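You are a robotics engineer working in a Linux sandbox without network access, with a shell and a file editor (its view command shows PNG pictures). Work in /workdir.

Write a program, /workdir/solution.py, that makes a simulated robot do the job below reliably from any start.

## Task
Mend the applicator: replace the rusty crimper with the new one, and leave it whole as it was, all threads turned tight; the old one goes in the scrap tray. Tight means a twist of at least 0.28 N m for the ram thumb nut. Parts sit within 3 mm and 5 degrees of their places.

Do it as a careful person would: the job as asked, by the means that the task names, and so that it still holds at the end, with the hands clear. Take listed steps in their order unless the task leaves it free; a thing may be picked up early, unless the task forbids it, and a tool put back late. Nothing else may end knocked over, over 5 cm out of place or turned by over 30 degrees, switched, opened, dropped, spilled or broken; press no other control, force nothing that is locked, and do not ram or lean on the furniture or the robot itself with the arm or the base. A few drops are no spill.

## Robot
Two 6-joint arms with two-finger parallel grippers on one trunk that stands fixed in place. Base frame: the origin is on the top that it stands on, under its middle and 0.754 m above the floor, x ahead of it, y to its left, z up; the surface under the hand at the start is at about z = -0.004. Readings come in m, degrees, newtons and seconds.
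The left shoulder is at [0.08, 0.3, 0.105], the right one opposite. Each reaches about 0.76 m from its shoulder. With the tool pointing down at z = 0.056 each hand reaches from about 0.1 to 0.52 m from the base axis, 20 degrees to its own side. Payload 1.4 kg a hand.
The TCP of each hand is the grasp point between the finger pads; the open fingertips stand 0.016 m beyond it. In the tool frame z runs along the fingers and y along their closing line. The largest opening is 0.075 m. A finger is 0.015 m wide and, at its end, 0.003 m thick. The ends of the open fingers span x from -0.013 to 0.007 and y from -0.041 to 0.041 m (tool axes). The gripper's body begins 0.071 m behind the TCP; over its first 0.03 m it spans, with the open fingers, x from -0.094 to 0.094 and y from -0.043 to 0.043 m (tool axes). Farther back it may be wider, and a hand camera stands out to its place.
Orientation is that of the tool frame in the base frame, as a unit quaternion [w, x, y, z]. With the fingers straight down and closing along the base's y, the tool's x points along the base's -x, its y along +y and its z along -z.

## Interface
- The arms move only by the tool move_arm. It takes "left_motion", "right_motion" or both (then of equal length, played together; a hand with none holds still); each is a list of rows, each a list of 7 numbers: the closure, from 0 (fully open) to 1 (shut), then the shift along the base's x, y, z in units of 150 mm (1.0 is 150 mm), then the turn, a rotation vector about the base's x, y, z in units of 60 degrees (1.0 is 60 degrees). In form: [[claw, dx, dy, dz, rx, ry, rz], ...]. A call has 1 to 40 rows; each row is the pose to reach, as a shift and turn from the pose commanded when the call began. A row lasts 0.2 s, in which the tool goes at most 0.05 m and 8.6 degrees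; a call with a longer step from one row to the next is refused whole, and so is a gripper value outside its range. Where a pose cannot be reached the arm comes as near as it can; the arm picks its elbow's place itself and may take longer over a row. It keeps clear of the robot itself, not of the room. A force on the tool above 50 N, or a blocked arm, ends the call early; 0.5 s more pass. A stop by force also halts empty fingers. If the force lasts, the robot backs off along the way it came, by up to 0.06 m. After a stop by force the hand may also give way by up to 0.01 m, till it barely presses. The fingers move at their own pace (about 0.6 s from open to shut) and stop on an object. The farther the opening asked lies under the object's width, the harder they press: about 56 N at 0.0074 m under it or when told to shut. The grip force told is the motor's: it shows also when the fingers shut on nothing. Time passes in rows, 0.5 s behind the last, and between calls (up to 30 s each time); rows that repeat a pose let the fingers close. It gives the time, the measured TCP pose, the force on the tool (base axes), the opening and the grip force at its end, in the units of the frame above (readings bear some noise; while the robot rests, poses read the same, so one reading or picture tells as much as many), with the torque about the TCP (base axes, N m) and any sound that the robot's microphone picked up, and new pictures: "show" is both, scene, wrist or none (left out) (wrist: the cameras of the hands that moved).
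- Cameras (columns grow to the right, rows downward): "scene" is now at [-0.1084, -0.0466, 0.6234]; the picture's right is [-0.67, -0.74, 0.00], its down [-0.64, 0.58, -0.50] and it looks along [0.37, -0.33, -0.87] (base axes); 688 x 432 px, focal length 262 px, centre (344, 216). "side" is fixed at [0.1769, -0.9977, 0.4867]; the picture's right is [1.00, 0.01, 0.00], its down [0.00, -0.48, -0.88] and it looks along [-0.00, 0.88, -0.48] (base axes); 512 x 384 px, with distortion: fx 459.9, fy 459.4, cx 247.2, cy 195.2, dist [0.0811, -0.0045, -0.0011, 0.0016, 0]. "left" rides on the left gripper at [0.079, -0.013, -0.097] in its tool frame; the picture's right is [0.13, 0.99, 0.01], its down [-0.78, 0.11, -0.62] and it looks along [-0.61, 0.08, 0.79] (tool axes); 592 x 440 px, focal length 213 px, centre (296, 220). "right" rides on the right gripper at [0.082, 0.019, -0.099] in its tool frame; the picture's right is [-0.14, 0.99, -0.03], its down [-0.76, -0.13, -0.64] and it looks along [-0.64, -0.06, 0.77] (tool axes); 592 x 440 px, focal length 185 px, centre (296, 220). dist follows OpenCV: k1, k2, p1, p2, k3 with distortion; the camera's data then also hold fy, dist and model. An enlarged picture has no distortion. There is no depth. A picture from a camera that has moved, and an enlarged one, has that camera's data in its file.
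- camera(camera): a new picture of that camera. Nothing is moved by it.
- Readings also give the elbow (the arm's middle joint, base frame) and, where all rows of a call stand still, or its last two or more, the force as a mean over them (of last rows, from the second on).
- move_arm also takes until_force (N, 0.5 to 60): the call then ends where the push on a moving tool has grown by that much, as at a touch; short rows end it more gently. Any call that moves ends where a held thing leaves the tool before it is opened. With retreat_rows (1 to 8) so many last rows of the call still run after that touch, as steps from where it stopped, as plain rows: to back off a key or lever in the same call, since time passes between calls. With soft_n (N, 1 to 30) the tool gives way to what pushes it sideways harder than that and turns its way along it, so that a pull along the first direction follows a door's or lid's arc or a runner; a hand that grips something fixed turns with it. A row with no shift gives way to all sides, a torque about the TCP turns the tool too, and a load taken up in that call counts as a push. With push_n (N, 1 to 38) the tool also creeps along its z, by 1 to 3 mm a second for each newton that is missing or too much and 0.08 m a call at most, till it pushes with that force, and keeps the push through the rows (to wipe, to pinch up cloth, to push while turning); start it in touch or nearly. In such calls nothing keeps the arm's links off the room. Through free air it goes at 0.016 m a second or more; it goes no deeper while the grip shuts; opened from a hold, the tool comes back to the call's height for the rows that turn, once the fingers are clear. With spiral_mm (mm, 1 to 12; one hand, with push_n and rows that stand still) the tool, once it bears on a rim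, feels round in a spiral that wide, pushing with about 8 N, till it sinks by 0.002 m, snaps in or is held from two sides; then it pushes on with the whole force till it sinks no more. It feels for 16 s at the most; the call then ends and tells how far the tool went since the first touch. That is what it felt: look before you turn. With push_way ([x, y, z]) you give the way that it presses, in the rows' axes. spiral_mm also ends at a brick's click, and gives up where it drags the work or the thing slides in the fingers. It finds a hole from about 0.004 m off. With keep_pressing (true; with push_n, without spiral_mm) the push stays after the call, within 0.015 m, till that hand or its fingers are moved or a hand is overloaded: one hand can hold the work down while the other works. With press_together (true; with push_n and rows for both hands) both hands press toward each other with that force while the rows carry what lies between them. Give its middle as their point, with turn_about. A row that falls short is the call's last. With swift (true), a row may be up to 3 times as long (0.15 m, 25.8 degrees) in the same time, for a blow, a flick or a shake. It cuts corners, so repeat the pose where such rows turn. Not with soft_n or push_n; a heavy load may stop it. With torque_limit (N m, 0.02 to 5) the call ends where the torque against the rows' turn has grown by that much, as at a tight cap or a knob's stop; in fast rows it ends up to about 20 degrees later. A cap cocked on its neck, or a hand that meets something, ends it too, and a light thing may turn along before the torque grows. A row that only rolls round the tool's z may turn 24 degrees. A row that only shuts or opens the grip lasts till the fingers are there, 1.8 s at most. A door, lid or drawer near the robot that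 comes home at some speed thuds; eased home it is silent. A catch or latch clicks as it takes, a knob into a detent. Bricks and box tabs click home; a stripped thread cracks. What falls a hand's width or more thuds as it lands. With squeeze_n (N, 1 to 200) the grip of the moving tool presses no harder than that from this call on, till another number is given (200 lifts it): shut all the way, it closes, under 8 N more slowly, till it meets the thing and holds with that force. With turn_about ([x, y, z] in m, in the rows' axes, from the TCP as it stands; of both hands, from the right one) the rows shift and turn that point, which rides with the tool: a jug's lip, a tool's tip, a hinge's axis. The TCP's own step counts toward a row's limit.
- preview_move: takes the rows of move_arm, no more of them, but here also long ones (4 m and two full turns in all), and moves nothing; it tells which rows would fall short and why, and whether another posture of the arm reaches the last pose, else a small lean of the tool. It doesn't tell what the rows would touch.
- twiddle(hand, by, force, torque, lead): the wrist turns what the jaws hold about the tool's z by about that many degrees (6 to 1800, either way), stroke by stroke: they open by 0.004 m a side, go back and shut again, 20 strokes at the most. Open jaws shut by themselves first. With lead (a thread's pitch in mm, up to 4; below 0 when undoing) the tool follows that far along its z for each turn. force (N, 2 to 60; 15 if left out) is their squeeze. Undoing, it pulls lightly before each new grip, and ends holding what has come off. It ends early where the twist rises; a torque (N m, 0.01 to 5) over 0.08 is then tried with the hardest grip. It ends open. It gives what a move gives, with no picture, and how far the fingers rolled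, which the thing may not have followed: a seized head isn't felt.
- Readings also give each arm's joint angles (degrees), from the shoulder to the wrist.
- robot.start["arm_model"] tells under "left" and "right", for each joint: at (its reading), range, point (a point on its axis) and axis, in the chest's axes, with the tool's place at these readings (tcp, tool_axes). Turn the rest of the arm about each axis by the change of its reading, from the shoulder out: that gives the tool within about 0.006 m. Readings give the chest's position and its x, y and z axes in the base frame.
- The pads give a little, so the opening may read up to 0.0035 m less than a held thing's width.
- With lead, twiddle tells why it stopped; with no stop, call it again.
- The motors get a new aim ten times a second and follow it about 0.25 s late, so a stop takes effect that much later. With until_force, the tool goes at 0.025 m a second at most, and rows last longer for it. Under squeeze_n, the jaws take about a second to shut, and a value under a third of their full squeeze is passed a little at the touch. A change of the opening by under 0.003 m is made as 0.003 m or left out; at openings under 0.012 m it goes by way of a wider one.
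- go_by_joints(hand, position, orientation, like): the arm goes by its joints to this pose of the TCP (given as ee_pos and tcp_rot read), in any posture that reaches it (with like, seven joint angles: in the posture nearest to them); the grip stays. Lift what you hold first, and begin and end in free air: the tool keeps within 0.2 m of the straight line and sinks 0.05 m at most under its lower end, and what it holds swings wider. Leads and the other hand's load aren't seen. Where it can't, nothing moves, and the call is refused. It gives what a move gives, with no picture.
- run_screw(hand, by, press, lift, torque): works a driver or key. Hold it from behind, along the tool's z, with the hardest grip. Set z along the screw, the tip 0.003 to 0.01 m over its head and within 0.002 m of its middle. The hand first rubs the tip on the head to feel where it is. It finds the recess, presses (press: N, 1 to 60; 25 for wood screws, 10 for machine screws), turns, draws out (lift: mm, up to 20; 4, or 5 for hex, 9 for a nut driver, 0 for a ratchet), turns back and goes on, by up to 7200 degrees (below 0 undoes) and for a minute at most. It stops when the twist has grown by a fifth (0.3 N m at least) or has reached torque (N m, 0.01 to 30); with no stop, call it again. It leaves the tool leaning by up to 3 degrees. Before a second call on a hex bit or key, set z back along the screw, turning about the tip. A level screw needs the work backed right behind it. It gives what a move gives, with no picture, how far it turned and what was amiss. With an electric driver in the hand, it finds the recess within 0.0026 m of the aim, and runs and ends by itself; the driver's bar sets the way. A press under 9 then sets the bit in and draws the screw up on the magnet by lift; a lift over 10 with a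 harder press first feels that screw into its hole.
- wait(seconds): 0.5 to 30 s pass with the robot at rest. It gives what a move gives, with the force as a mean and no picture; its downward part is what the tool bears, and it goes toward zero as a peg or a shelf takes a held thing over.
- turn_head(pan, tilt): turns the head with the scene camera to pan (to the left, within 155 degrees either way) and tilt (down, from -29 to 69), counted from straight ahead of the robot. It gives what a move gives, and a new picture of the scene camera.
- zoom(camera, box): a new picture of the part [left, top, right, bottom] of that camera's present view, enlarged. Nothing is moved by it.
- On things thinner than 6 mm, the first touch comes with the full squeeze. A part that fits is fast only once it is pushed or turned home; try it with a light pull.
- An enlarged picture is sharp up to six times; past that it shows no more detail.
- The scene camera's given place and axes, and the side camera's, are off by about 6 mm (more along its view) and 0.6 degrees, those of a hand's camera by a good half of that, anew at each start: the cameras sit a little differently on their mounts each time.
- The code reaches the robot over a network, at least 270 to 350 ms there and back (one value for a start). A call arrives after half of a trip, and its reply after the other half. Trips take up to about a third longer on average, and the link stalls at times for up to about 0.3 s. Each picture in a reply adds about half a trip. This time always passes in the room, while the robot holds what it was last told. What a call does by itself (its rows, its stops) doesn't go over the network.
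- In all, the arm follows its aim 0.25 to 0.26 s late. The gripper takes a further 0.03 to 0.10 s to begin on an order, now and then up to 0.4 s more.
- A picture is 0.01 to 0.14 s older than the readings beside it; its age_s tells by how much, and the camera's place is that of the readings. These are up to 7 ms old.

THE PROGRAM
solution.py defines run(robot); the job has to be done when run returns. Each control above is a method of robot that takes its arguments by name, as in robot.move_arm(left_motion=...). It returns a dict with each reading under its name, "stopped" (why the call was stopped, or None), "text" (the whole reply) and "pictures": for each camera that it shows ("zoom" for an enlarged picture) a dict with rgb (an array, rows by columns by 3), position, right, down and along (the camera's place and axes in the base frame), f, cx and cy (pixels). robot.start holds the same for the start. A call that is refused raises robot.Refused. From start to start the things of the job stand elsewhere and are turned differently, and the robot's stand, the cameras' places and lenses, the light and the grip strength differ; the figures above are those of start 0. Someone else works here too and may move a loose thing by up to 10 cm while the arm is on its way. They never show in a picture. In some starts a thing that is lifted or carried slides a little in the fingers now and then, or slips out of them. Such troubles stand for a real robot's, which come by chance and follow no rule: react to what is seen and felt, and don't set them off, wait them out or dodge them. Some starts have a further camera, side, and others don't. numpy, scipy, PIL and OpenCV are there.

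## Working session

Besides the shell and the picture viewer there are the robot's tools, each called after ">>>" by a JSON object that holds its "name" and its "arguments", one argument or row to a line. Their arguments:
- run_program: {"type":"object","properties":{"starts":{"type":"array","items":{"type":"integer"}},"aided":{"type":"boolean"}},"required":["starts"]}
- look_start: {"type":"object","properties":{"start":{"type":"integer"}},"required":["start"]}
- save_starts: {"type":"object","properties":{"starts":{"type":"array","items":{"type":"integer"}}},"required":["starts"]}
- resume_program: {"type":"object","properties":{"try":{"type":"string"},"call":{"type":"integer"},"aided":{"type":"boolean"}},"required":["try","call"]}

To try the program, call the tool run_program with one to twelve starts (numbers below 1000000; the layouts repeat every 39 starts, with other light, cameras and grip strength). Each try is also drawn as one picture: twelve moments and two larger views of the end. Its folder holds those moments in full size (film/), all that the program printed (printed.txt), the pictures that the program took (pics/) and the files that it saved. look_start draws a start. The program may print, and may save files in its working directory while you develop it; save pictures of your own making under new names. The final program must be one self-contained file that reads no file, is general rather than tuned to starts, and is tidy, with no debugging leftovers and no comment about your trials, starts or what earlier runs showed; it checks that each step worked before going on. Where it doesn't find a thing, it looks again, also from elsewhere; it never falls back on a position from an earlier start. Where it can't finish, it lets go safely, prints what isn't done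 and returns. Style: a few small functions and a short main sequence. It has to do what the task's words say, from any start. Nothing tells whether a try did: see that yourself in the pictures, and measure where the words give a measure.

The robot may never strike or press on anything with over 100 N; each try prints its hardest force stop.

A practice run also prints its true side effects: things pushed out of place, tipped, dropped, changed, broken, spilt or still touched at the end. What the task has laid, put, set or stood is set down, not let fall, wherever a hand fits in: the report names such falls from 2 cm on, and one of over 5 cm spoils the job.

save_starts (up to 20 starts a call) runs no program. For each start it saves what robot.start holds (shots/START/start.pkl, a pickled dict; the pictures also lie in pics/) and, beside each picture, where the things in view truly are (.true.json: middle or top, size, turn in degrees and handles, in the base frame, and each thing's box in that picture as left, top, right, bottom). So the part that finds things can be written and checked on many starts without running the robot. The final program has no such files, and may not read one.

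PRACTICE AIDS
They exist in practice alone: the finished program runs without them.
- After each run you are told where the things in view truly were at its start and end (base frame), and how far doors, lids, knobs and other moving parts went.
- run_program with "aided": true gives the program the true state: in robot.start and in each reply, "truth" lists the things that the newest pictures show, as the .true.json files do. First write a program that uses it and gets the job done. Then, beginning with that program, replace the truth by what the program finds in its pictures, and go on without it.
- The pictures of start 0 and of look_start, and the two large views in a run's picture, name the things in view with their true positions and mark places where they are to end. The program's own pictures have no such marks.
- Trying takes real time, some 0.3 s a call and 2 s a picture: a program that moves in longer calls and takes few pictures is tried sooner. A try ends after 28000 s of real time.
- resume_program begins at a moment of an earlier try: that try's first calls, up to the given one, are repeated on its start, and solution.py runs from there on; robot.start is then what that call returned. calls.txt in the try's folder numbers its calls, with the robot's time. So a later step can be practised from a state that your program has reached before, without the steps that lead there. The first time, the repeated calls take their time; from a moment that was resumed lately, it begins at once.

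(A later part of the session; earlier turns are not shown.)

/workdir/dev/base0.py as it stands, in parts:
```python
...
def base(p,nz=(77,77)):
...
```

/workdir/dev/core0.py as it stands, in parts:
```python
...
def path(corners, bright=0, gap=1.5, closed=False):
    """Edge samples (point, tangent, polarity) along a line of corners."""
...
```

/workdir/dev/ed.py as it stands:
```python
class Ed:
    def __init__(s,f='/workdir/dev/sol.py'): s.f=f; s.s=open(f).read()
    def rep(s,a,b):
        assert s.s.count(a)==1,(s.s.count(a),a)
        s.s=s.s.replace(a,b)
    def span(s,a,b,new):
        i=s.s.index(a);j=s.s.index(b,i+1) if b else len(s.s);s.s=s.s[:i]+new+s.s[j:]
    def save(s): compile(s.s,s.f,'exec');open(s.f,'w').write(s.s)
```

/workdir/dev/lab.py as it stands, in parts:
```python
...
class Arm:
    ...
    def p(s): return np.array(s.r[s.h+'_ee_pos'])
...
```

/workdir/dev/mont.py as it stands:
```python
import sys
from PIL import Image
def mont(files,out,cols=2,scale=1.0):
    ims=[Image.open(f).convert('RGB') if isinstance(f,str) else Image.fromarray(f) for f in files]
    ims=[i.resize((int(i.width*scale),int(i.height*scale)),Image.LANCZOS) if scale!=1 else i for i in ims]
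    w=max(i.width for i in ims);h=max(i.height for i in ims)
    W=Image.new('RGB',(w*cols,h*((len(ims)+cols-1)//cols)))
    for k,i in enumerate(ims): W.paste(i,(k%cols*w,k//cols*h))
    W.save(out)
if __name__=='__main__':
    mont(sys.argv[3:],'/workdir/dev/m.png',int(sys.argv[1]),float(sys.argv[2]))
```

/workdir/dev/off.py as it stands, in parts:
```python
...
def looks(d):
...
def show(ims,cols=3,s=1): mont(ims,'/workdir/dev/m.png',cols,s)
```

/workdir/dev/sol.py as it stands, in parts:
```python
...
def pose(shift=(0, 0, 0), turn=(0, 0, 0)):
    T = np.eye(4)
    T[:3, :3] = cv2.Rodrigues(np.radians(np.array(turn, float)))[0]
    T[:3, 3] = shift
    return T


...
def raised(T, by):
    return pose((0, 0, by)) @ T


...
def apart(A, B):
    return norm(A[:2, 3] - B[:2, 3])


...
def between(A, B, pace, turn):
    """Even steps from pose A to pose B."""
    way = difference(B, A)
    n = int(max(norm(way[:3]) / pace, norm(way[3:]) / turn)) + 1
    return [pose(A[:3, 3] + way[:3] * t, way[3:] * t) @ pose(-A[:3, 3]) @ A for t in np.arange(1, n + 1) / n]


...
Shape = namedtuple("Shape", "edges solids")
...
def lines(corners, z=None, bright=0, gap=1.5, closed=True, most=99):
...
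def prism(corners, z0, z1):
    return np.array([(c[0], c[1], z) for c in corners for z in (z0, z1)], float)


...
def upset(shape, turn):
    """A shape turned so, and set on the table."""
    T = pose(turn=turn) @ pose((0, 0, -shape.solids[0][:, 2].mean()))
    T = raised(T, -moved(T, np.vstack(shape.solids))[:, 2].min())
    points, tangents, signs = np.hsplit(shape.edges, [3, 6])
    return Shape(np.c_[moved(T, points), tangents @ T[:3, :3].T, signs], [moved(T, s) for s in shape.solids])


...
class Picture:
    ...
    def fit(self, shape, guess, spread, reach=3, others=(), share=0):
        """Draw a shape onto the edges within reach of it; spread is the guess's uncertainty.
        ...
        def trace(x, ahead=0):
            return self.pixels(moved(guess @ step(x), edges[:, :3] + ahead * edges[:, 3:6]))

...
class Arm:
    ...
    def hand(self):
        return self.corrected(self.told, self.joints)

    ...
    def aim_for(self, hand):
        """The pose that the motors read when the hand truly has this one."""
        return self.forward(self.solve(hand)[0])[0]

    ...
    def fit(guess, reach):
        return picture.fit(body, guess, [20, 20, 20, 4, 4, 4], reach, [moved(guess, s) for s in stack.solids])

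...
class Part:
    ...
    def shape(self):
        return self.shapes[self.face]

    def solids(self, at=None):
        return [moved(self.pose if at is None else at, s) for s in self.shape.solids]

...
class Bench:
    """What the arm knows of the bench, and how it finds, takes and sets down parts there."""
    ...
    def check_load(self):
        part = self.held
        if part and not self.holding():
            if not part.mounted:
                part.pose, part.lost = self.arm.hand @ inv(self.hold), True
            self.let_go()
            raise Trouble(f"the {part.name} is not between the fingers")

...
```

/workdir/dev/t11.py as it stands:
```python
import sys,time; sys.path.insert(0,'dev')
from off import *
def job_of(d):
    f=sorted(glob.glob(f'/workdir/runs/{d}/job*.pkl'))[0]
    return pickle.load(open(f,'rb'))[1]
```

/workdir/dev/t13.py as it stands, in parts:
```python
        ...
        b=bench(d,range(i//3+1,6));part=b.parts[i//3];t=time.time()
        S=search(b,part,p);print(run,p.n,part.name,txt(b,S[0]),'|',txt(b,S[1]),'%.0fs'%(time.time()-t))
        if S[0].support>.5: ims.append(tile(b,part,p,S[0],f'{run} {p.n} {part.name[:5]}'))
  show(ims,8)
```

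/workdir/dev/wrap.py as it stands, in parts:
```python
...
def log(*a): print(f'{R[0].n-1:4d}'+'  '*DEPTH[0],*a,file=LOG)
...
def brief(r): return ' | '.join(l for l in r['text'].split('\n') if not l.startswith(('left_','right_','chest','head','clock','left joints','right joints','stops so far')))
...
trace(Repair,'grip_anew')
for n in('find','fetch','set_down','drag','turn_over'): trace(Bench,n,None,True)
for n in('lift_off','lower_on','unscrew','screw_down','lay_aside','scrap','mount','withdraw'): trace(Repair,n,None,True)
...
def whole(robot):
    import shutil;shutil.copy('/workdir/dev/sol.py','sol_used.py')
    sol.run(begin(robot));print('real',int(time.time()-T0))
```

```bash
cd /workdir/dev && python - <<'E'
from ed import Ed
e=Ed()
e.rep('''def finger_shape(gap):''','''def wire_frame(solid):
    """All edges of a prism."""
    across = [lines(pair, gap=1.5, closed=False) for pair in solid.reshape(-1, 2, 3)]
    return Shape(np.vstack([lines(solid[::2], gap=3), lines(solid[1::2], gap=3), *across]), [solid])


def finger_shape(gap):''')
e.rep('''upset(shape, (90, 0, 0)), upset(shape, (-90, 0, 0))]''','''upset(wire_frame(shape.solids[0]), (90, 0, 0))]''')
e.rep("else 270, 5)] * 3","else 270, 5)] * 2")
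e.rep('''                on_table = raised(best.pose, self.body[2, 3] + 1 - best.pose[2, 3])
                ways = [(best, 0), (fit(best.pose, self.LEANING), .1)]
                if part.is_nut and best.pose[2, 3] < on_table[2, 3] + 4:
                    ways = [(fit(on_table, self.ON_TABLE), 0)]
''','''                height = self.height(best.pose)
                if face == ON_SIDE or part.is_nut and height < 4:
                    ways = [(fit(raised(best.pose, -height), self.GROUNDED), 0)]
                else:
                    ways = [(best, 0), (fit(best.pose, self.LEANING), .1)]
''')
e.rep("    ON_TABLE, IN_HAND =","    GROUNDED, IN_HAND =")
e.rep('''    def is_vacant(self''','''    def height(self, at):
        """How far a pose is above the table, or above the applicator's base."""
        x, y, z = (inv(self.body) @ at)[:3, 3] / self.scale
        return z - (9 if -120 < x < 90 and abs(y) < 45 else 1)

    def is_vacant(self''')
e.rep('''"pose support face")
''','''"pose support face")
UPRIGHT, ON_SIDE, UPSIDE_DOWN = range(3)
''')
e.rep("if self.face == 1 else","if self.face == ON_SIDE else")
e.save()
E
sed -i "s/print(run,p.n,part.name,txt(b,S\[0\]),'|',txt(b,S\[1\]),'%.0fs'%(time.time()-t))/S[0].support>.55 and print(run,p.n,part.name[:5],txt(b,S[0]))/; s/support>.5: ims/support>.65: ims/" t13.py; python t13.py 107 111 > /tmp/o1 & python t13.py 106 109 110; wait; cat /tmp/o1
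```

```text
106 100 thumb 0.78 f1 [41, 66, 1, 0, 0, 89]
106 102 thumb 0.78 f1 [40, 66, 1, 0, 0, 89]
106 104 thumb 0.76 f1 [41, 66, 1, 0, 0, 90]
106 180 thumb 0.88 f2 [-46, -10, 23, 2, -16, 0]
106 182 thumb 0.89 f2 [-47, -10, 24, 2, -15, 0]
106 184 thumb 0.72 f0 [-46, -11, 18, 1, -14, 0]
106 194 clamp 1.00 f0 [-6, -36, 9, 0, 0, -1]
106 196 clamp 0.97 f0 [-6, -36, 9, 0, 0, -1]
106 198 clamp 1.00 f0 [-5, -36, 9, 0, 0, -1]
106 209 outer 0.89 f1 [0, 62, 1, 0, 0, 0]
106 211 outer 0.91 f1 [-1, 62, 1, 0, 0, 1]
106 224 blue  0.98 f0 [4, 0, 74, 0, 0, 0]
106 226 blue  0.99 f0 [4, 0, 74, 0, 0, 0]
106 238 rusty 0.88 f0 [-23, 54, 12, 0, 0, -27]
106 240 rusty 0.89 f0 [-24, 55, 12, 8, -2, -27]
106 242 rusty 0.93 f0 [-23, 55, 11, 0, 0, -27]
109 86 thumb 1.00 f0 [43, 38, 10, 0, 0, 0]
109 88 thumb 1.00 f0 [42, 38, 10, 0, 0, 0]
109 90 thumb 1.00 f0 [43, 38, 10, 0, 0, 0]
109 142 thumb 0.85 f0 [-26, 0, 72, 0, 0, 0]
109 144 thumb 0.80 f0 [-27, -1, 74, 0, 0, 0]
109 146 thumb 0.92 f0 [-28, 0, 71, 0, 0, 0]
109 174 outer 0.93 f0 [1, 0, 50, 0, 0, 0]
109 185 blue  0.98 f0 [0, -1, 41, 0, 0, 0]
109 187 blue  0.92 f0 [-1, 0, 41, 0, 0, 0]
109 189 blue  0.98 f0 [0, 0, 40, 0, 0, 0]
110 71 thumb 0.84 f2 [92, 86, 10, -4, -14, 0]
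110 73 thumb 0.73 f2 [91, 90, 1, 0, 0, 0]
110 136 thumb 0.84 f0 [-25, 1, 67, 0, 0, 0]
110 138 thumb 0.91 f0 [-26, 0, 69, 0, 0, 0]
110 140 thumb 0.80 f0 [-26, 0, 66, 0, 0, 0]
110 154 clamp 0.55 f0 [-11, -1, 69, 0, 0, 0]
110 167 outer 0.89 f0 [0, 1, 47, 0, 0, 0]
110 169 outer 0.76 f0 [0, 0, 47, 0, 0, 1]
110 181 blue  1.00 f0 [-1, 0, 39, 0, 0, 0]
110 195 rusty 0.97 f0 [0, 0, 31, 0, 0, 0]
110 199 rusty 0.88 f0 [0, 0, 30, 0, 0, 0]
107 87 thumb 1.00 f2 [116, 49, 1, 0, 0, 0]
107 89 thumb 0.74 f0 [113, 48, 1, 0, 0, 0]
107 91 thumb 0.88 f2 [117, 49, 1, 0, 0, 0]
107 144 thumb 0.58 f1 [-3, -32, 12, 0, 0, 90]
107 148 thumb 0.57 f1 [2, -33, 12, 0, 0, 90]
107 159 clamp 1.00 f0 [53, -84, 0, 0, 0, 7]
107 161 clamp 1.00 f0 [54, -84, -2, 0, 0, 8]
107 163 clamp 1.00 f0 [53, -85, -2, 0, 0, 8]
107 175 outer 0.74 f0 [51, -81, 6, 3, 7, 7]
107 187 blue  0.99 f0 [-2, 89, 0, 0, 0, 11]
107 189 blue  1.00 f0 [-3, 90, -1, 0, 0, 11]
107 191 blue  0.99 f0 [-3, 89, 0, 0, 0, 11]
111 102 thumb 0.62 f0 [-24, 1, 68, 0, 0, 0]
111 104 thumb 0.57 f1 [10, -30, 9, 0, 0, 90]
111 181 thumb 0.88 f2 [32, -106, 1, 0, 0, 0]
111 195 clamp 1.00 f0 [-9, -36, 9, 0, 0, 0]
111 197 clamp 0.97 f0 [-10, -36, 9, 0, 0, 0]
111 199 clamp 1.00 f0 [-8, -36, 9, 0, 0, 0]
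111 212 outer 0.97 f0 [17, 116, 1, 0, 0, -7]
111 214 outer 0.57 f1 [1, -18, 9, 0, 0, -178]
111 216 outer 0.99 f0 [18, 116, 1, 0, 0, -7]
111 228 blue  0.75 f1 [-20, 51, 1, 0, 0, 3]
```

View /workdir/dev/m.png

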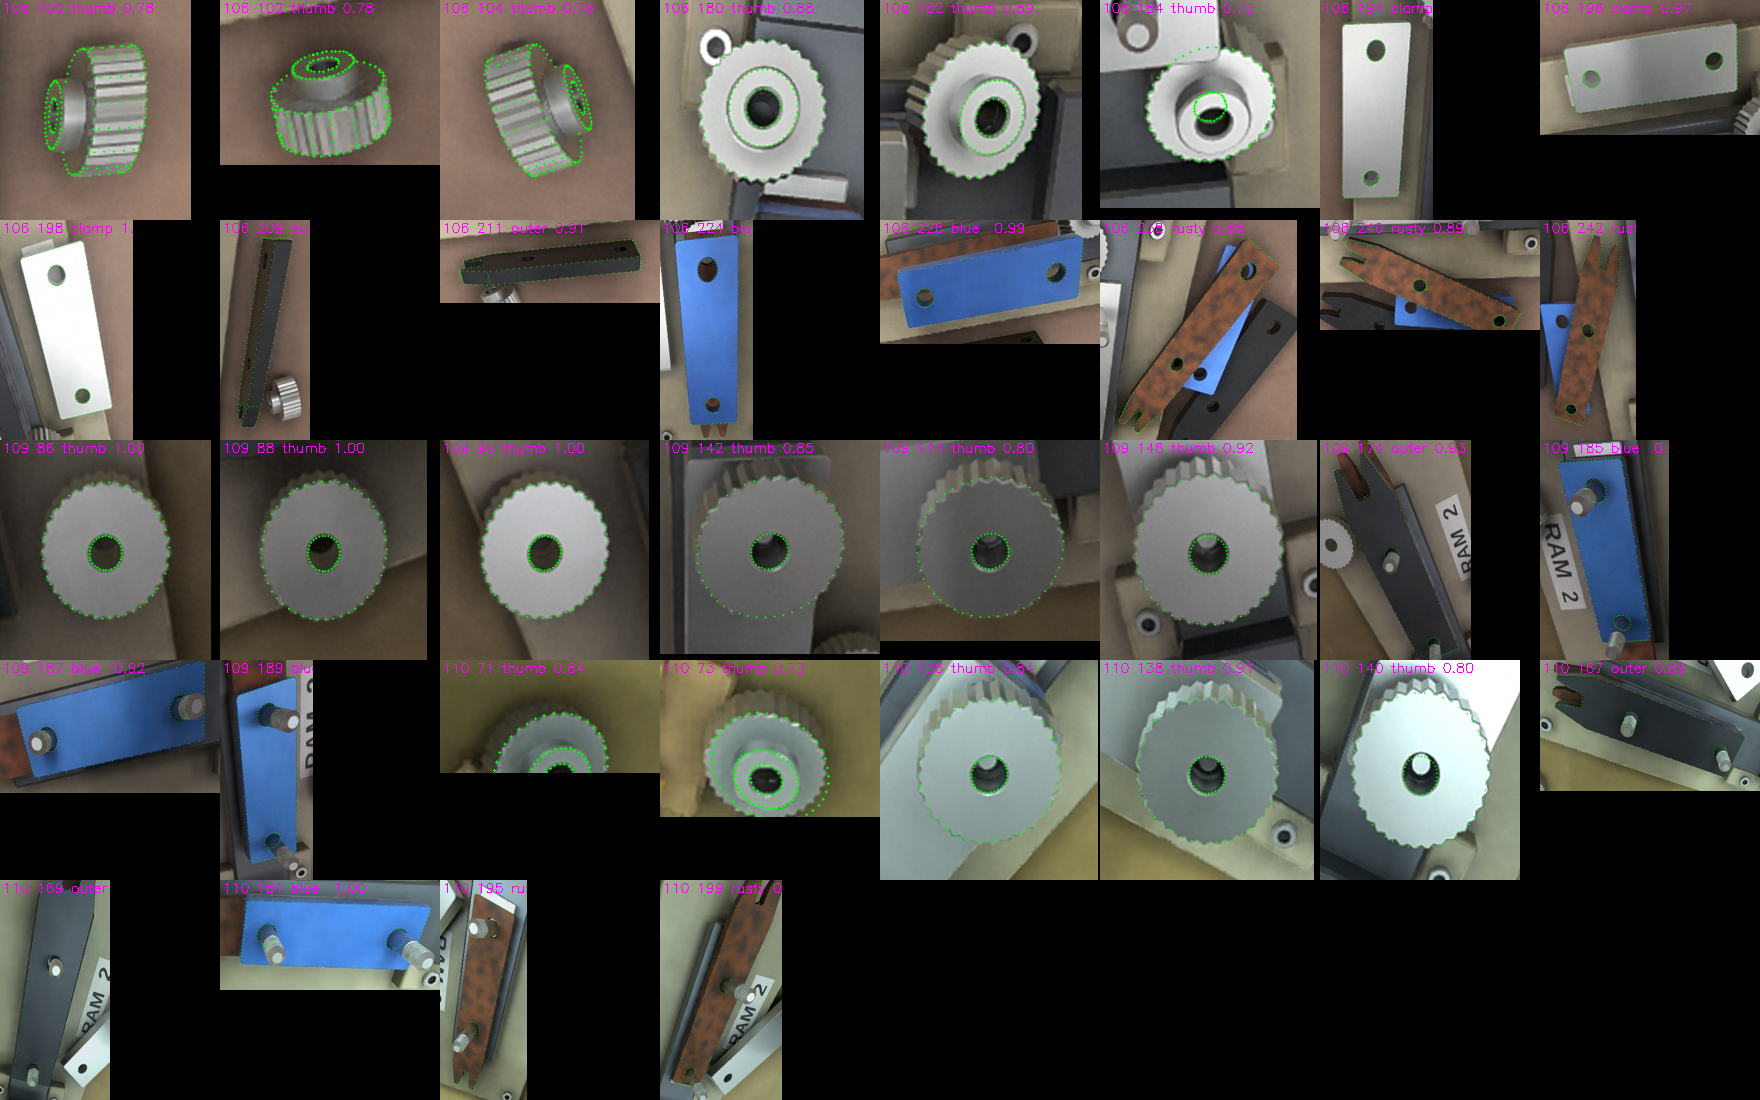

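```bash
cd /workdir && cat > dev/drops2.py <<'E'
import sys,os; sys.path.insert(0,'/workdir/dev')
from wrap import *
import wrap
def run(robot):
    seed=int(os.getcwd().split('start')[-1].split('_')[0]);rng=np.random.default_rng(seed)
    done=set();_travel=Bench.travel
    def travel(job,hand):
        arm=job.arm;part=job.held
        if part and id(part) not in done and apart(arm.hand,job.body@part.home)<8 and apart(hand,arm.hand)>30:
            done.add(id(part))
            d=hand[:3,3]-arm.hand[:3,3];d[2]=0;d/=norm(d);off=rng.choice([5,10,15,20] if part.is_nut else [5,12,20,28,40,46]);start=arm.hand
            a=arm.aim_for(start); b=arm.aim_for(pose(d*off)@start); c=arm.aim_for(pose(d*(off+10)+[0,0,3])@start)
            rows=arm.rows(between(a,b,14,8),0)[arm.side+'_motion']+arm.rows([c,c],75)[arm.side+'_motion']
            arm.reply=arm.robot.move_arm(**{arm.side+'_motion':rows});arm.aim=arm.told if arm.reply['stopped'] else c;arm.opening=75
            log('DROPPED',part.name,off,brief(arm.reply)[:100])
            return job.check_load()
        return _travel(job,hand)
    Bench.travel=travel
    wrap.whole(robot)
E
cp dev/drops2.py solution.py; sed -i "s/^for n in('find'/trace(Bench,'confirm',lambda s,r,*a:str(r))\nfor n in('find'/" dev/wrap.py; python -m pyflakes dev/sol.py 2>&1 | head; awk 'length>120' dev/sol.py
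```

```text
python3.13: No module named pyflakes
                u, v, _ = (np.array([moved(inv(frame) @ place, spine) for place in places]).T - grid[0]).astype(int) // 2
            self.can_handle(nut, place, hold) for hold in (self.hold, raised(leaning(35), 5), raised(leaning(-35), 12)))))
```

>>> {"name": "run_program", "arguments": {
  "starts": [112,113,114,115],
  "aided": true
}}

```text
start 112: the program ran to its end; ended at 1971 s after 1033 calls; force stops 0; side effects: none; picture: runs/025_start112/film.png
truly, at the start (base frame, m): crimper middle [0.212, 0.073, 0.007], turned -99.0 degrees; blue spacer middle [0.245, 0.334, 0.03], turned -92.0 degrees; outer punch middle [0.245, 0.321, 0.037], turned -92.0 degrees; clamp plate middle [0.245, 0.334, 0.045], turned -92.0 degrees; ram thumb nut middle [0.246, 0.358, 0.057], turned -164.0 degrees; ram thumb nut middle [0.244, 0.31, 0.056], turned -92.0 degrees; rusty crimper middle [0.244, 0.318, 0.022], turned -92.0 degrees; scrap tray top [0.174, 0.554, -0.006], turned -125.0 degrees; leaflet middle [0.447, 0.329, 0.119], turned -92.0 degrees; anvils bin middle [0.61, -0.308, 0.048], turned -91.0 degrees; crimper rest middle [0.21, 0.087, -0.003], turned -91.0 degrees; dowels bin middle [0.615, -0.147, 0.048], turned -91.0 degrees; scrap tray middle [0.174, 0.554, 0.004], turned -125.0 degrees; spacers bin middle [0.62, 0.015, 0.048], turned -92.0 degrees
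truly, at the end (base frame, m): crimper middle [0.212, 0.073, 0.007], turned -99.0 degrees; blue spacer middle [0.245, 0.334, 0.03], turned -91.0 degrees; outer punch middle [0.048, 0.502, -0.006], turned 89.0 degrees; clamp plate middle [0.28, 0.139, -0.006], turned -91.0 degrees; ram thumb nut middle [0.281, 0.488, -0.003], turned 157.0 degrees; ram thumb nut middle [0.302, 0.203, -0.003], turned 164.0 degrees; rusty crimper middle [0.245, 0.318, 0.022], turned -91.0 degrees; scrap tray top [0.174, 0.554, -0.006], turned -125.0 degrees; scrap tray middle [0.174, 0.554, 0.004], turned -125.0 degrees; anvils bin middle [0.61, -0.308, 0.048], turned -91.0 degrees; dowels bin middle [0.615, -0.147, 0.048], turned -91.0 degrees; leaflet middle [0.447, 0.329, 0.119], turned -92.0 degrees; spacers bin middle [0.62, 0.015, 0.048], turned -92.0 degrees; crimper rest middle [0.21, 0.087, -0.003], turned -91.0 degrees
Trying again: the thumb nut is not between the fingers.
Trying again: the thumb nut is not between the fingers.
Trying again: the clamp plate is not between the fingers.
Trying again: the outer punch is not between the fingers.
Trying again: the outer punch could not be grasped.
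Trying again: the outer punch could not be grasped.
Trying again: the outer punch is not between the fingers.
The repair is not finished: the outer punch could not be grasped.
real 1362

start 113: the program ran to its end; ended at 1558 s after 716 calls; force stops 0; side effects: none; picture: runs/025_start113/film.png
truly, at the start (base frame, m): crimper middle [0.242, 0.191, 0.014], turned -120.0 degrees; blue spacer middle [0.272, 0.357, 0.039], turned -92.0 degrees; outer punch middle [0.271, 0.343, 0.047], turned -92.0 degrees; clamp plate middle [0.272, 0.357, 0.055], turned -92.0 degrees; ram thumb nut middle [0.273, 0.382, 0.066], turned -92.0 degrees; ram thumb nut middle [0.271, 0.332, 0.067], turned 66.0 degrees; rusty crimper middle [0.271, 0.34, 0.031], turned -92.0 degrees; scrap tray top [0.177, 0.584, 0.001], turned -102.0 degrees; leaflet middle [0.559, 0.35, 0.121], turned -106.0 degrees; crimper rest middle [0.244, 0.195, 0.003], turned -120.0 degrees; anvils bin middle [0.633, -0.286, 0.057], turned -91.0 degrees; dowels bin middle [0.639, -0.125, 0.057], turned -92.0 degrees; spacers bin middle [0.645, 0.037, 0.057], turned -93.0 degrees; scrap tray middle [0.177, 0.584, 0.01], turned -102.0 degrees
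truly, at the end (base frame, m): crimper middle [0.242, 0.191, 0.014], turned -120.0 degrees; blue spacer middle [0.272, 0.357, 0.039], turned -92.0 degrees; outer punch middle [0.272, 0.343, 0.047], turned -92.0 degrees; clamp plate middle [0.272, 0.357, 0.055], turned -92.0 degrees; ram thumb nut middle [0.508, 0.993, 0.01], turned 96.0 degrees; ram thumb nut middle [0.365, 0.308, 0.005], turned 164.0 degrees; rusty crimper middle [0.271, 0.34, 0.031], turned -92.0 degrees; scrap tray top [0.177, 0.584, 0.001], turned -102.0 degrees; scrap tray middle [0.177, 0.584, 0.01], turned -102.0 degrees; anvils bin middle [0.633, -0.286, 0.057], turned -91.0 degrees; dowels bin middle [0.639, -0.125, 0.057], turned -92.0 degrees; crimper rest middle [0.244, 0.195, 0.003], turned -120.0 degrees; leaflet middle [0.56, 0.35, 0.121], turned -106.0 degrees; spacers bin middle [0.645, 0.037, 0.057], turned -93.0 degrees
Trying again: the thumb nut is not between the fingers.
Trying again: the thumb nut could not be grasped.
  return _methods._mean(a, axis=axis, dtype=dtype,
  ret = um.true_divide(
Trying again: the thumb nut is not between the fingers.
Trying again: the thumb nut is out of reach.
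Trying again: the thumb nut is out of reach.
Trying again: the thumb nut is out of reach.
The repair is not finished: the thumb nut is out of reach.
real 1114

start 114: the program ran to its end; ended at 1998 s after 944 calls; force stops 0; side effects: ar worn was dropped, not set down; picture: runs/025_start114/film.png
truly, at the start (base frame, m): crimper middle [0.292, 0.128, 0.016], turned 125.0 degrees; blue spacer middle [0.238, 0.357, 0.044], turned -96.0 degrees; outer punch middle [0.237, 0.342, 0.052], turned -96.0 degrees; clamp plate middle [0.238, 0.357, 0.061], turned -96.0 degrees; ram thumb nut middle [0.241, 0.383, 0.073], turned 64.0 degrees; ram thumb nut middle [0.235, 0.331, 0.073], turned -96.0 degrees; rusty crimper middle [0.236, 0.339, 0.035], turned -96.0 degrees; scrap tray top [0.309, 0.591, 0.003], turned -67.0 degrees; leaflet middle [0.508, 0.331, 0.142], turned -95.0 degrees; anvils bin middle [0.559, -0.307, 0.058], turned -95.0 degrees; crimper rest middle [0.279, 0.147, 0.006], turned -95.0 degrees; dowels bin middle [0.575, -0.146, 0.058], turned -95.0 degrees; scrap tray middle [0.309, 0.591, 0.013], turned -67.0 degrees; spacers bin middle [0.591, 0.015, 0.058], turned -96.0 degrees; guides bin middle [0.651, 0.624, 0.058], turned -96.0 degrees
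truly, at the end (base frame, m): 
Trying again: the thumb nut is not between the fingers.
Trying again: the thumb nut is not between the fingers.
Trying again: the clamp plate is not between the fingers.
Trying again: the outer punch is not between the fingers.
Trying again: the blue spacer is not between the fingers.
Trying again: the rusty crimper is not between the fingers.
Trying again: the rusty crimper was not found.
Trying again: the rusty crimper was not found.
Trying again: the rusty crimper was not found.
The repair is not finished: the rusty crimper was not found.
real 1883

start 115: the program ran to its end; ended at 759 s after 385 calls; force stops 0; side effects: ram bench bin guides was pushed out of place; ram bench bin pawls was pushed out of place; ram bench bin shims was pushed out of place; picture: runs/025_start115/film.png
truly, at the start (base frame, m): crimper middle [0.146, -0.471, 0.015], turned -81.0 degrees; blue spacer middle [0.245, -0.328, 0.044], turned -92.0 degrees; outer punch middle [0.244, -0.343, 0.052], turned -92.0 degrees; clamp plate middle [0.245, -0.328, 0.061], turned -92.0 degrees; ram thumb nut middle [0.246, -0.301, 0.074], turned 63.0 degrees; ram thumb nut middle [0.244, -0.355, 0.075], turned 176.0 degrees; rusty crimper middle [0.244, -0.346, 0.035], turned -92.0 degrees; scrap tray top [0.124, -0.033, 0.003], turned -86.0 degrees; leaflet middle [0.425, -0.329, 0.122], turned -92.0 degrees; crimper rest middle [0.16, -0.473, 0.005], turned -72.0 degrees; shims bin middle [0.651, 0.29, 0.062], turned -92.0 degrees; pawls bin middle [0.646, 0.128, 0.062], turned -93.0 degrees; scrap tray middle [0.124, -0.033, 0.014], turned -86.0 degrees; washers bin middle [0.661, 0.599, 0.062], turned -91.0 degrees; guides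 bin middle [0.64, -0.034, 0.062], turned -92.0 degrees
truly, at the end (base frame, m): crimper middle [0.146, -0.471, 0.015], turned -81.0 degrees; blue spacer middle [0.245, -0.328, 0.044], turned -92.0 degrees; outer punch middle [0.244, -0.343, 0.052], turned -92.0 degrees; clamp plate middle [0.245, -0.328, 0.061], turned -92.0 degrees; ram thumb nut middle [0.246, -0.301, 0.074], turned 63.0 degrees; ram thumb nut middle [0.337, -0.321, 0.007], turned -125.0 degrees; rusty crimper middle [0.244, -0.346, 0.035], turned -92.0 degrees; scrap tray top [0.124, -0.033, 0.003], turned -86.0 degrees; scrap tray middle [0.124, -0.033, 0.014], turned -86.0 degrees; leaflet middle [0.442, -0.064, 0.122], turned -108.0 degrees; pawls bin middle [0.668, 0.297, 0.062], turned -97.0 degrees; guides bin middle [0.665, 0.158, 0.065], turned -97.0 degrees; shims bin middle [0.67, 0.455, 0.054], turned -92.0 degrees; crimper rest middle [0.16, -0.473, 0.005], turned -72.0 degrees; washers bin middle [0.66, 0.63, 0.062], turned -95.0 degrees
Trying again: the thumb nut is not between the fingers.
Trying again: the thumb nut is not between the fingers.
Trying again: the thumb nut does not lie where it was put.
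Trying again: the thumb nut could not be grasped.
The repair is not finished: the thumb nut could not be grasped.
real 589
```

```bash
cd /workdir; cat > dev/tt.sh <<'E'
#!/bin/bash
# tt.sh RUN a b : compact trace between calls a and b
awk -v a=$2 -v b=$3 '$1>=a && $1<=b' /workdir/runs/$1/trace.txt | sed -E 's/ +/ /g; s/\[ /[/g; s/ t [0-9.]+ real [0-9]+//; s/ Tz[-0-9.]+//; s/thumb nut/nut/g; s/outer punch/punch/g; s/([0-9])\.[0-9]?([] ])/\1\2/g; s/ +\]/]/g' | cut -c1-130
E
chmod +x dev/tt.sh; dev/tt.sh 025_start115 100 400 | grep -v "slide\|settle\|r72" | head -80
```

```text
 100 spot nut r40 0.50 face 0 [11 179 11 -6 -2 -8]
 100 confirm nut False
 101 spot nut r40 0.43 face 1 [20 194 0 0 0 7]
 101 confirm nut False
 102 spot nut r40 0.62 face 1 [112 174 0 -0 -0 -9]
 102 confirm nut False
 105 spot nut r40 0.57 face 2 [39 184 7 0 0 -8]
 105 confirm nut False
 106 spot nut r40 0.59 face 2 [38 182 9 0 0 -8]
 106 confirm nut False
 107 spot nut r40 0.49 face 1 [182 156 1 0 0 -33]
 107 confirm nut False
 109 spot nut r40 0.49 face 2 [-75 172 10 0 -0 -8]
 109 confirm nut False
 110 spot nut r40 0.60 face 2 [38 184 7 0 0 -8]
 110 confirm nut False
 111 spot nut r40 0.58 face 2 [38 183 8 0 0 -8]
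 111 confirm nut False
 113 spot nut r40 0.59 face 2 [29 174 7 0 0 -8]
 113 confirm nut False
 114 spot nut r40 0.61 face 2 [38 184 8 0 0 -8]
 114 confirm nut False
 115 spot nut r40 0.51 face 2 [-39 169 0 -0 0 -8]
 115 confirm nut False
 118 spot nut r40 0.53 face 0 [179 256 0 0 -0 -8]
 118 confirm nut False
 119 spot nut r40 0.58 face 1 [149 262 0 -0 0 160]
 119 confirm nut False
 120 spot nut r40 0.60 face 0 [-28 242 6 0 0 -8]
 120 confirm nut False
 122 spot nut r40 0.54 face 1 [221 253 1 -0 0 175]
 122 confirm nut False
 123 spot nut r40 0.57 face 0 [149 247 6 -0 0 -8]
 123 confirm nut False
 124 spot nut r40 0.47 face 0 [120 154 0 0 -0 -4]
 124 confirm nut False
 126 spot nut r40 0.65 face 0 [229 254 0 0 0 -4]
 128 spot nut r40 0.51 face 2 [231 285 0 -0 0 -4]
 130 spot nut r40 0.00 face None None
 130 confirm nut False
 131 spot nut r40 0.00 face None None
 131 confirm nut False
 132 spot nut r40 0.22 face 2 [3 213 0 -0 -0 -4]
 132 confirm nut False
 135 spot nut r40 0.55 face 2 [231 286 0 -0 0 -4]
 135 confirm nut False
 136 spot nut r40 0.41 face 0 [109 153 0 0 0 -5]
 136 confirm nut False
 137 spot nut r40 0.77 face 1 [379 170 1 -0 -0 -50]
 139 spot nut r40 0.63 face 1 [381 174 0 0 0 -46]
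 141 spot nut r40 0.79 face 1 [379 175 1 0 -0 -46]
 141 confirm nut True
 141 > fetch nut
 142 choose_hold nut None
 143 choose_hold nut [-3 -5 19] yaw 179 tilt 15.0
 145 spot nut r40 0.73 face 1 [381 170 1 0 -0 -46]
 149 close_on nut gap -1 [-2 -5 23] yaw 179 tilt 15.2
 149 > turn_over nut
 156 > set_down
 161 spot nut r40 0.75 face 1 [169 30 1 0 -0 138]
 163 spot nut r40 0.75 face 1 [171 31 1 -0 0 138]
 170 close_on nut gap -2 [7 1 24] yaw 180 tilt 35.1
 179 choose_hold nut [-3 0 20] yaw 180 tilt 0.0
 181 spot nut r40 0.99 face 0 [175 26 1 -0 0 138]
 187 close_on nut gap -1 [-2 1 20] yaw -179 tilt 0.2
 187 > set_down
 188 follow stopped in row 24 (right hand): the held thing left the tool; the commanded pose is now the measured one
 189 !! set_down the nut is not between the fingers
 189 !! lay_aside nut the nut is not between the fingers
 189 > lay_aside nut
 195 free_place nut [-3 101 0 0 0 0]
 195 > find nut
 198 spot nut r40 1.00 face 0 [145 -9 1 -0 0 12]
 200 spot nut r40 0.80 face 0 [147 -8 1 -0 -0 12]
 200 confirm nut True
 200 > fetch nut
 206 choose_hold nut [-3 0 20] yaw 180 tilt 0.0
 208 spot nut r40 0.97 face 0 [145 -9 1 0 -0 12]
 213 close_on nut gap -1 [-3 -0 19] yaw -179 tilt 0.3
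 213 > set_down
```

```bash
cd /workdir && dev/tt.sh 025_start115 270 400 | grep -v "r72\|confirm nut False\|r40 0.[0-5]" | head -50; python dev/mont.py 4 0.55 runs/025_start115/film/*.png 2>&1 | tail -1; ls runs/025_start115/film
```

```text
 273 choose_hold nut [-3 0 20] yaw 180 tilt 0.0
 275 > find nut
 279 spot nut r40 0.85 face 0 [-9 92 1 0 -0 0]
 281 spot nut r40 1.00 face 0 [-11 91 1 0 -0 0]
 281 confirm nut True
 286 choose_hold nut [-3 0 20] yaw 180 tilt 0.0
 288 > find nut
 292 spot nut r40 0.88 face 0 [-9 92 1 0 0 0]
 294 spot nut r40 1.00 face 0 [-11 91 1 0 -0 0]
 294 confirm nut True
 299 choose_hold nut [-3 0 20] yaw 180 tilt 0.0
 301 !! fetch nut the nut could not be grasped
 301 !! lay_aside nut the nut could not be grasped
 301 > lay_aside nut
 307 free_place nut [146 -7 0 0 0 0]
 307 > find nut
 310 spot nut r40 0.88 face 0 [-9 92 0 -0 0 0]
 312 spot nut r40 1.00 face 0 [-11 91 1 0 -0 0]
 312 confirm nut True
 312 > fetch nut
 317 choose_hold nut [-3 0 20] yaw 180 tilt 0.0
 319 > find nut
 323 spot nut r40 0.88 face 0 [-9 92 0 -0 0 0]
 325 spot nut r40 1.00 face 0 [-11 91 1 0 -0 0]
 325 confirm nut True
 330 choose_hold nut [-3 0 20] yaw 180 tilt 0.0
 332 > find nut
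 336 spot nut r40 0.89 face 0 [-9 92 0 0 0 0]
 338 spot nut r40 1.00 face 0 [-11 91 1 0 -0 0]
 338 confirm nut True
 343 choose_hold nut [-3 0 20] yaw 180 tilt 0.0
 345 > find nut
 349 spot nut r40 0.90 face 0 [-9 92 1 0 0 0]
 351 spot nut r40 1.00 face 0 [-11 91 1 0 -0 0]
 351 confirm nut True
 356 choose_hold nut [-3 0 20] yaw 180 tilt 0.0
 358 > find nut
 362 spot nut r40 0.85 face 0 [-9 92 1 0 0 0]
 364 spot nut r40 1.00 face 0 [-11 91 1 0 -0 0]
 364 confirm nut True
 369 choose_hold nut [-3 0 20] yaw 180 tilt 0.0
 371 > find nut
 375 spot nut r40 0.86 face 0 [-9 92 0 0 0 0]
 377 spot nut r40 1.00 face 0 [-11 91 1 0 -0 0]
 377 confirm nut True
 382 choose_hold nut [-3 0 20] yaw 180 tilt 0.0
 384 !! fetch nut the nut could not be grasped
 384 !! lay_aside nut the nut could not be grasped
 384 > withdraw
00_0s.png
01_32s.png
02_73s.png
03_107s.png
04_139s.png
05_175s.png
06_245s.png
07_309s.png
08_386s.png
09_477s.png
10_662s.png
11_759s.png
```

```bash
cd /workdir && dev/tt.sh 025_start115 213 232 | grep -v "r72" | head -14; cat > dev/v.py <<'E'
"""v.py RUN n n n ... : show the looks at these calls"""
import sys; sys.path.insert(0,'/workdir/dev')
from off import *
P={p.n:p for p in looks(sys.argv[1])};ims=[]
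for a in sys.argv[2:]:
    im=P[int(a)].rgb if a.isdigit() else cv2.imread(glob.glob(f'/workdir/runs/{sys.argv[1]}/film/{a[1:]}_*')[0])[:,:,::-1]
    im=cv2.resize(im,(400,297),interpolation=cv2.INTER_AREA).copy();cv2.putText(im,a,(2,14),0,.5,(0,255,0),1);ims.append(im)
show(ims,4)
E
python dev/v.py 025_start115 126 145 161 163 181 275 279 281 f06 f07 f08 f11; grep -E "^(141|145|161|163|181|200) " runs/025_start115/calls.txt
```

```text
 213 close_on nut gap -1 [-3 -0 19] yaw -179 tilt 0.3
 213 > set_down
 218 spot nut r40 0.48 face 1 [12 94 0 0 0 -101]
 218 !! set_down the nut does not lie where it was put
 218 !! lay_aside nut the nut does not lie where it was put
 218 > lay_aside nut
 224 free_place nut [146 -7 0 0 0 0]
 224 > find nut
 227 spot nut r40 0.85 face 0 [-9 92 0 -0 0 0]
 229 spot nut r40 1.00 face 0 [-11 91 1 -0 -0 0]
 229 confirm nut True
 229 > fetch nut
141 317.8 s zoom
145 326.5 s zoom
161 357.3 s zoom
163 360.9 s zoom
181 396.6 s zoom
200 440.5 s zoom
```

View /workdir/dev/m.png

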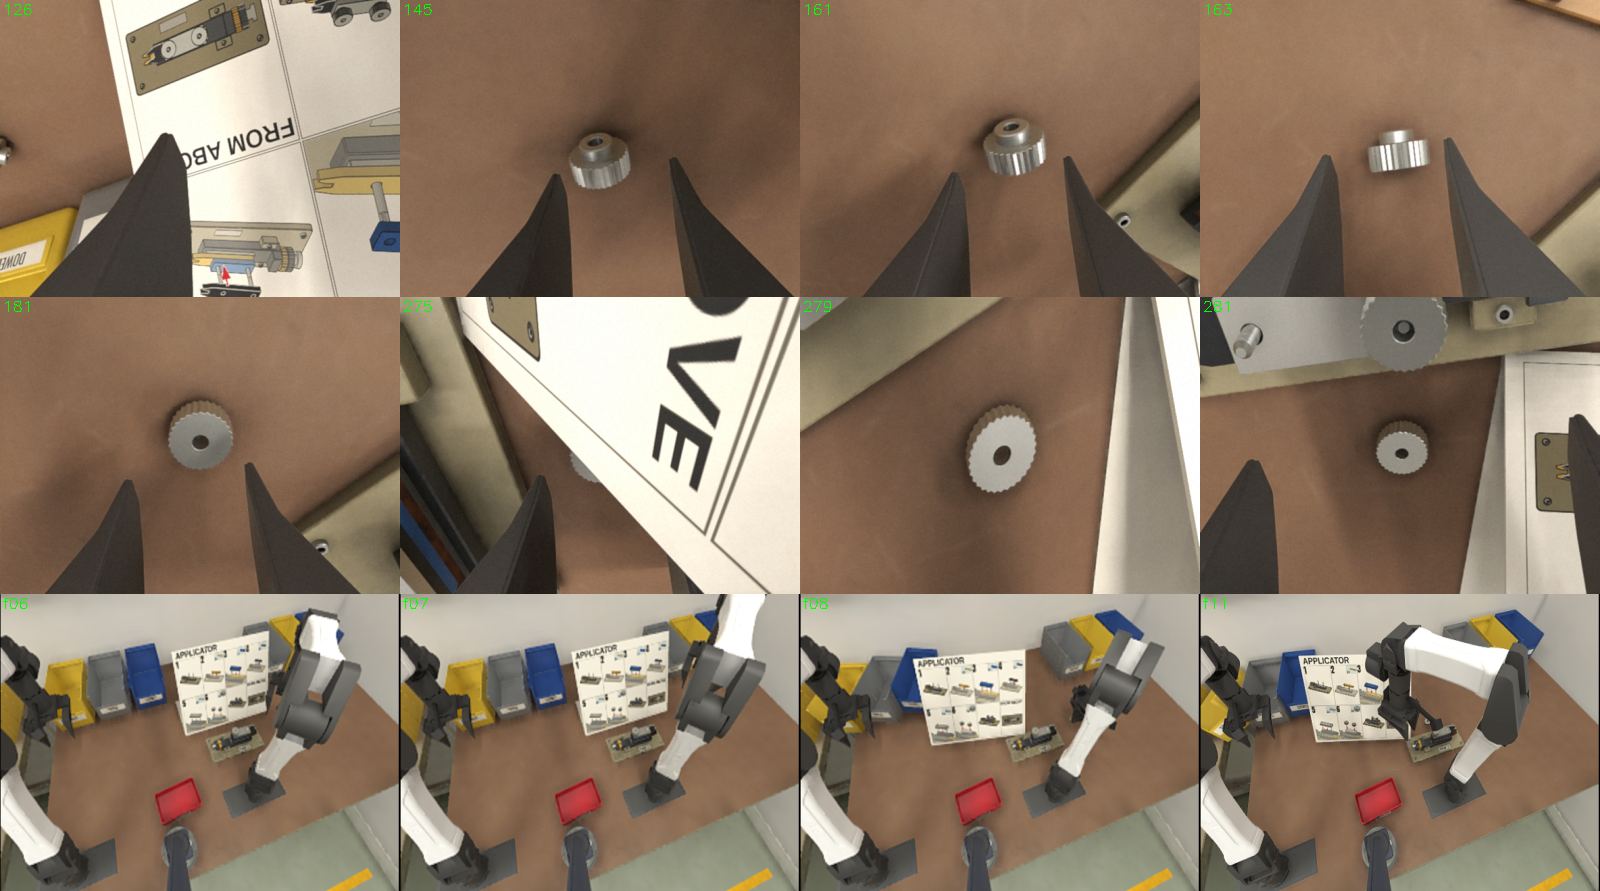

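```bash
cd /workdir && F="r72\|confirm .* False\|r40 0.[0-5]\|settle\|slide\|> find\|confirm"; dev/tt.sh 025_start113 90 400 | grep -v "$F" | head -42; echo; dev/tt.sh 025_start112 90 1000 | grep -v "$F" | grep -A32 "DROPPED punch"
```

```text
 91 free_place nut [56 96 0 0 0 0]
 94 spot nut r40 0.66 face 0 [-4 154 16 0 0 -146]
 96 spot nut r40 0.82 face 2 [-17 181 5 -0 -0 -146]
 98 spot nut r40 0.90 face 2 [-13 181 5 -0 -0 -146]
 99 spot nut r40 0.61 face 0 [357 322 1 0 -0 -146]
 103 spot nut r40 0.69 face 0 [-8 156 14 0 -0 -3]
 105 spot nut r40 0.84 face 2 [-17 182 5 -0 0 -3]
 107 spot nut r40 0.84 face 2 [-15 185 1 0 0 -3]
 108 spot nut r40 0.60 face 0 [357 323 1 -0 -0 -3]
 109 spot nut r40 0.71 face 0 [333 290 17 0 -0 -3]
 111 spot nut r40 0.67 face 0 [307 302 12 -0 0 -3]
 113 spot nut r40 0.72 face 0 [347 335 6 -3 -2 -3]
 116 spot nut r40 0.84 face 2 [-15 174 9 -0 -0 -2]
 118 spot nut r40 0.87 face 2 [-18 185 1 0 0 -2]
 120 spot nut r40 0.89 face 2 [-15 184 1 0 0 -2]
 125 spot nut r40 0.87 face 2 [-18 185 1 0 0 -2]
 127 spot nut r40 0.75 face 0 [-13 180 1 -0 -0 -2]
 127 > fetch nut
 133 choose_hold nut [-3 0 20] yaw 180 tilt 0.0
 135 spot nut r40 0.73 face 2 [-18 184 1 -0 -0 -2]
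 141 choose_hold nut [-3 0 18] yaw 180 tilt 0.0
 143 spot nut r40 0.71 face 2 [-18 184 1 -0 0 -2]
 149 > drag nut
 162 spot nut r40 0.89 face 2 [-18 185 1 0 0 -3]
 164 spot nut r40 0.90 face 2 [-16 185 1 0 0 -3]
 170 choose_hold nut [-3 0 18] yaw 180 tilt 0.0
 172 spot nut r40 0.75 face 2 [-18 184 1 -0 0 -3]
 178 > drag nut
 190 spot nut r40 0.88 face 2 [-18 185 1 0 0 -3]
 192 spot nut r40 0.88 face 2 [-15 185 1 0 0 -3]
 198 choose_hold nut [-3 0 18] yaw 180 tilt 0.0
 200 spot nut r40 0.70 face 2 [-18 184 1 -0 0 -3]
 206 > drag nut
 218 spot nut r40 0.87 face 2 [-18 185 1 0 0 -3]
 220 spot nut r40 0.75 face 0 [-13 181 1 -0 -0 -3]
 226 choose_hold nut [-3 0 20] yaw 180 tilt 0.0
 228 spot nut r40 0.76 face 2 [-18 184 1 -0 0 -3]
 234 choose_hold nut [-3 0 18] yaw 180 tilt 0.0
 236 spot nut r40 0.68 face 2 [-18 184 1 -0 0 -3]
 242 > drag nut
 250 !! fetch nut the nut could not be grasped
 250 !! lay_aside nut the nut could not be grasped

 337 DROPPED punch 46 
 338 !! set_down the punch is not between the fingers
 338 !! lay_aside punch the punch is not between the fingers
 338 > lay_aside punch
 348 free_place punch [-161 -201 0 0 0 0]
 350 spot punch r40 0.90 face 0 [-27 -56 -2 -0 0 1]
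 352 spot punch r40 0.82 face 0 [-28 -57 -2 -0 0 1]
 352 > fetch punch
 354 choose_hold punch [0 0 16] yaw 0 tilt 0.0
 356 spot punch r40 0.93 face 0 [-27 -56 -0 0 0 0]
 361 > drag punch
 375 spot punch r40 0.92 face 0 [-12 -52 -1 0 0 0]
 377 spot punch r40 0.83 face 0 [-12 -54 -0 0 -0 -0]
 379 choose_hold punch [0 0 16] yaw 0 tilt 0.0
 381 spot punch r40 0.93 face 0 [-12 -53 -0 0 -0 -0]
 384 > drag punch
 397 spot punch r40 0.90 face 0 [10 -53 -0 -0 0 -0]
 401 spot punch r40 0.86 face 0 [9 -52 -1 -0 0 -0]
 403 choose_hold punch [0 0 16] yaw 0 tilt 0.0
 405 spot punch r40 0.96 face 0 [10 -54 -0 0 0 -0]
 408 > drag punch
 421 spot punch r40 0.87 face 0 [33 -54 0 0 -0 -0]
 425 spot punch r40 0.85 face 0 [33 -52 -1 0 0 -0]
 427 choose_hold punch [0 0 16] yaw 0 tilt 0.0
 429 spot punch r40 0.93 face 0 [33 -54 0 0 -0 0]
 432 > drag punch
 445 spot punch r40 0.87 face 0 [68 -58 0 0 0 0]
 447 spot punch r40 0.83 face 0 [68 -56 -0 -0 0 -0]
 449 choose_hold punch None
 450 choose_hold punch [0 0 16] yaw 180 tilt 0.0
 452 spot punch r40 0.94 face 0 [68 -57 0 0 0 0]
 455 > drag punch
 468 spot punch r40 0.92 face 0 [88 -53 -0 0 0 8]
```

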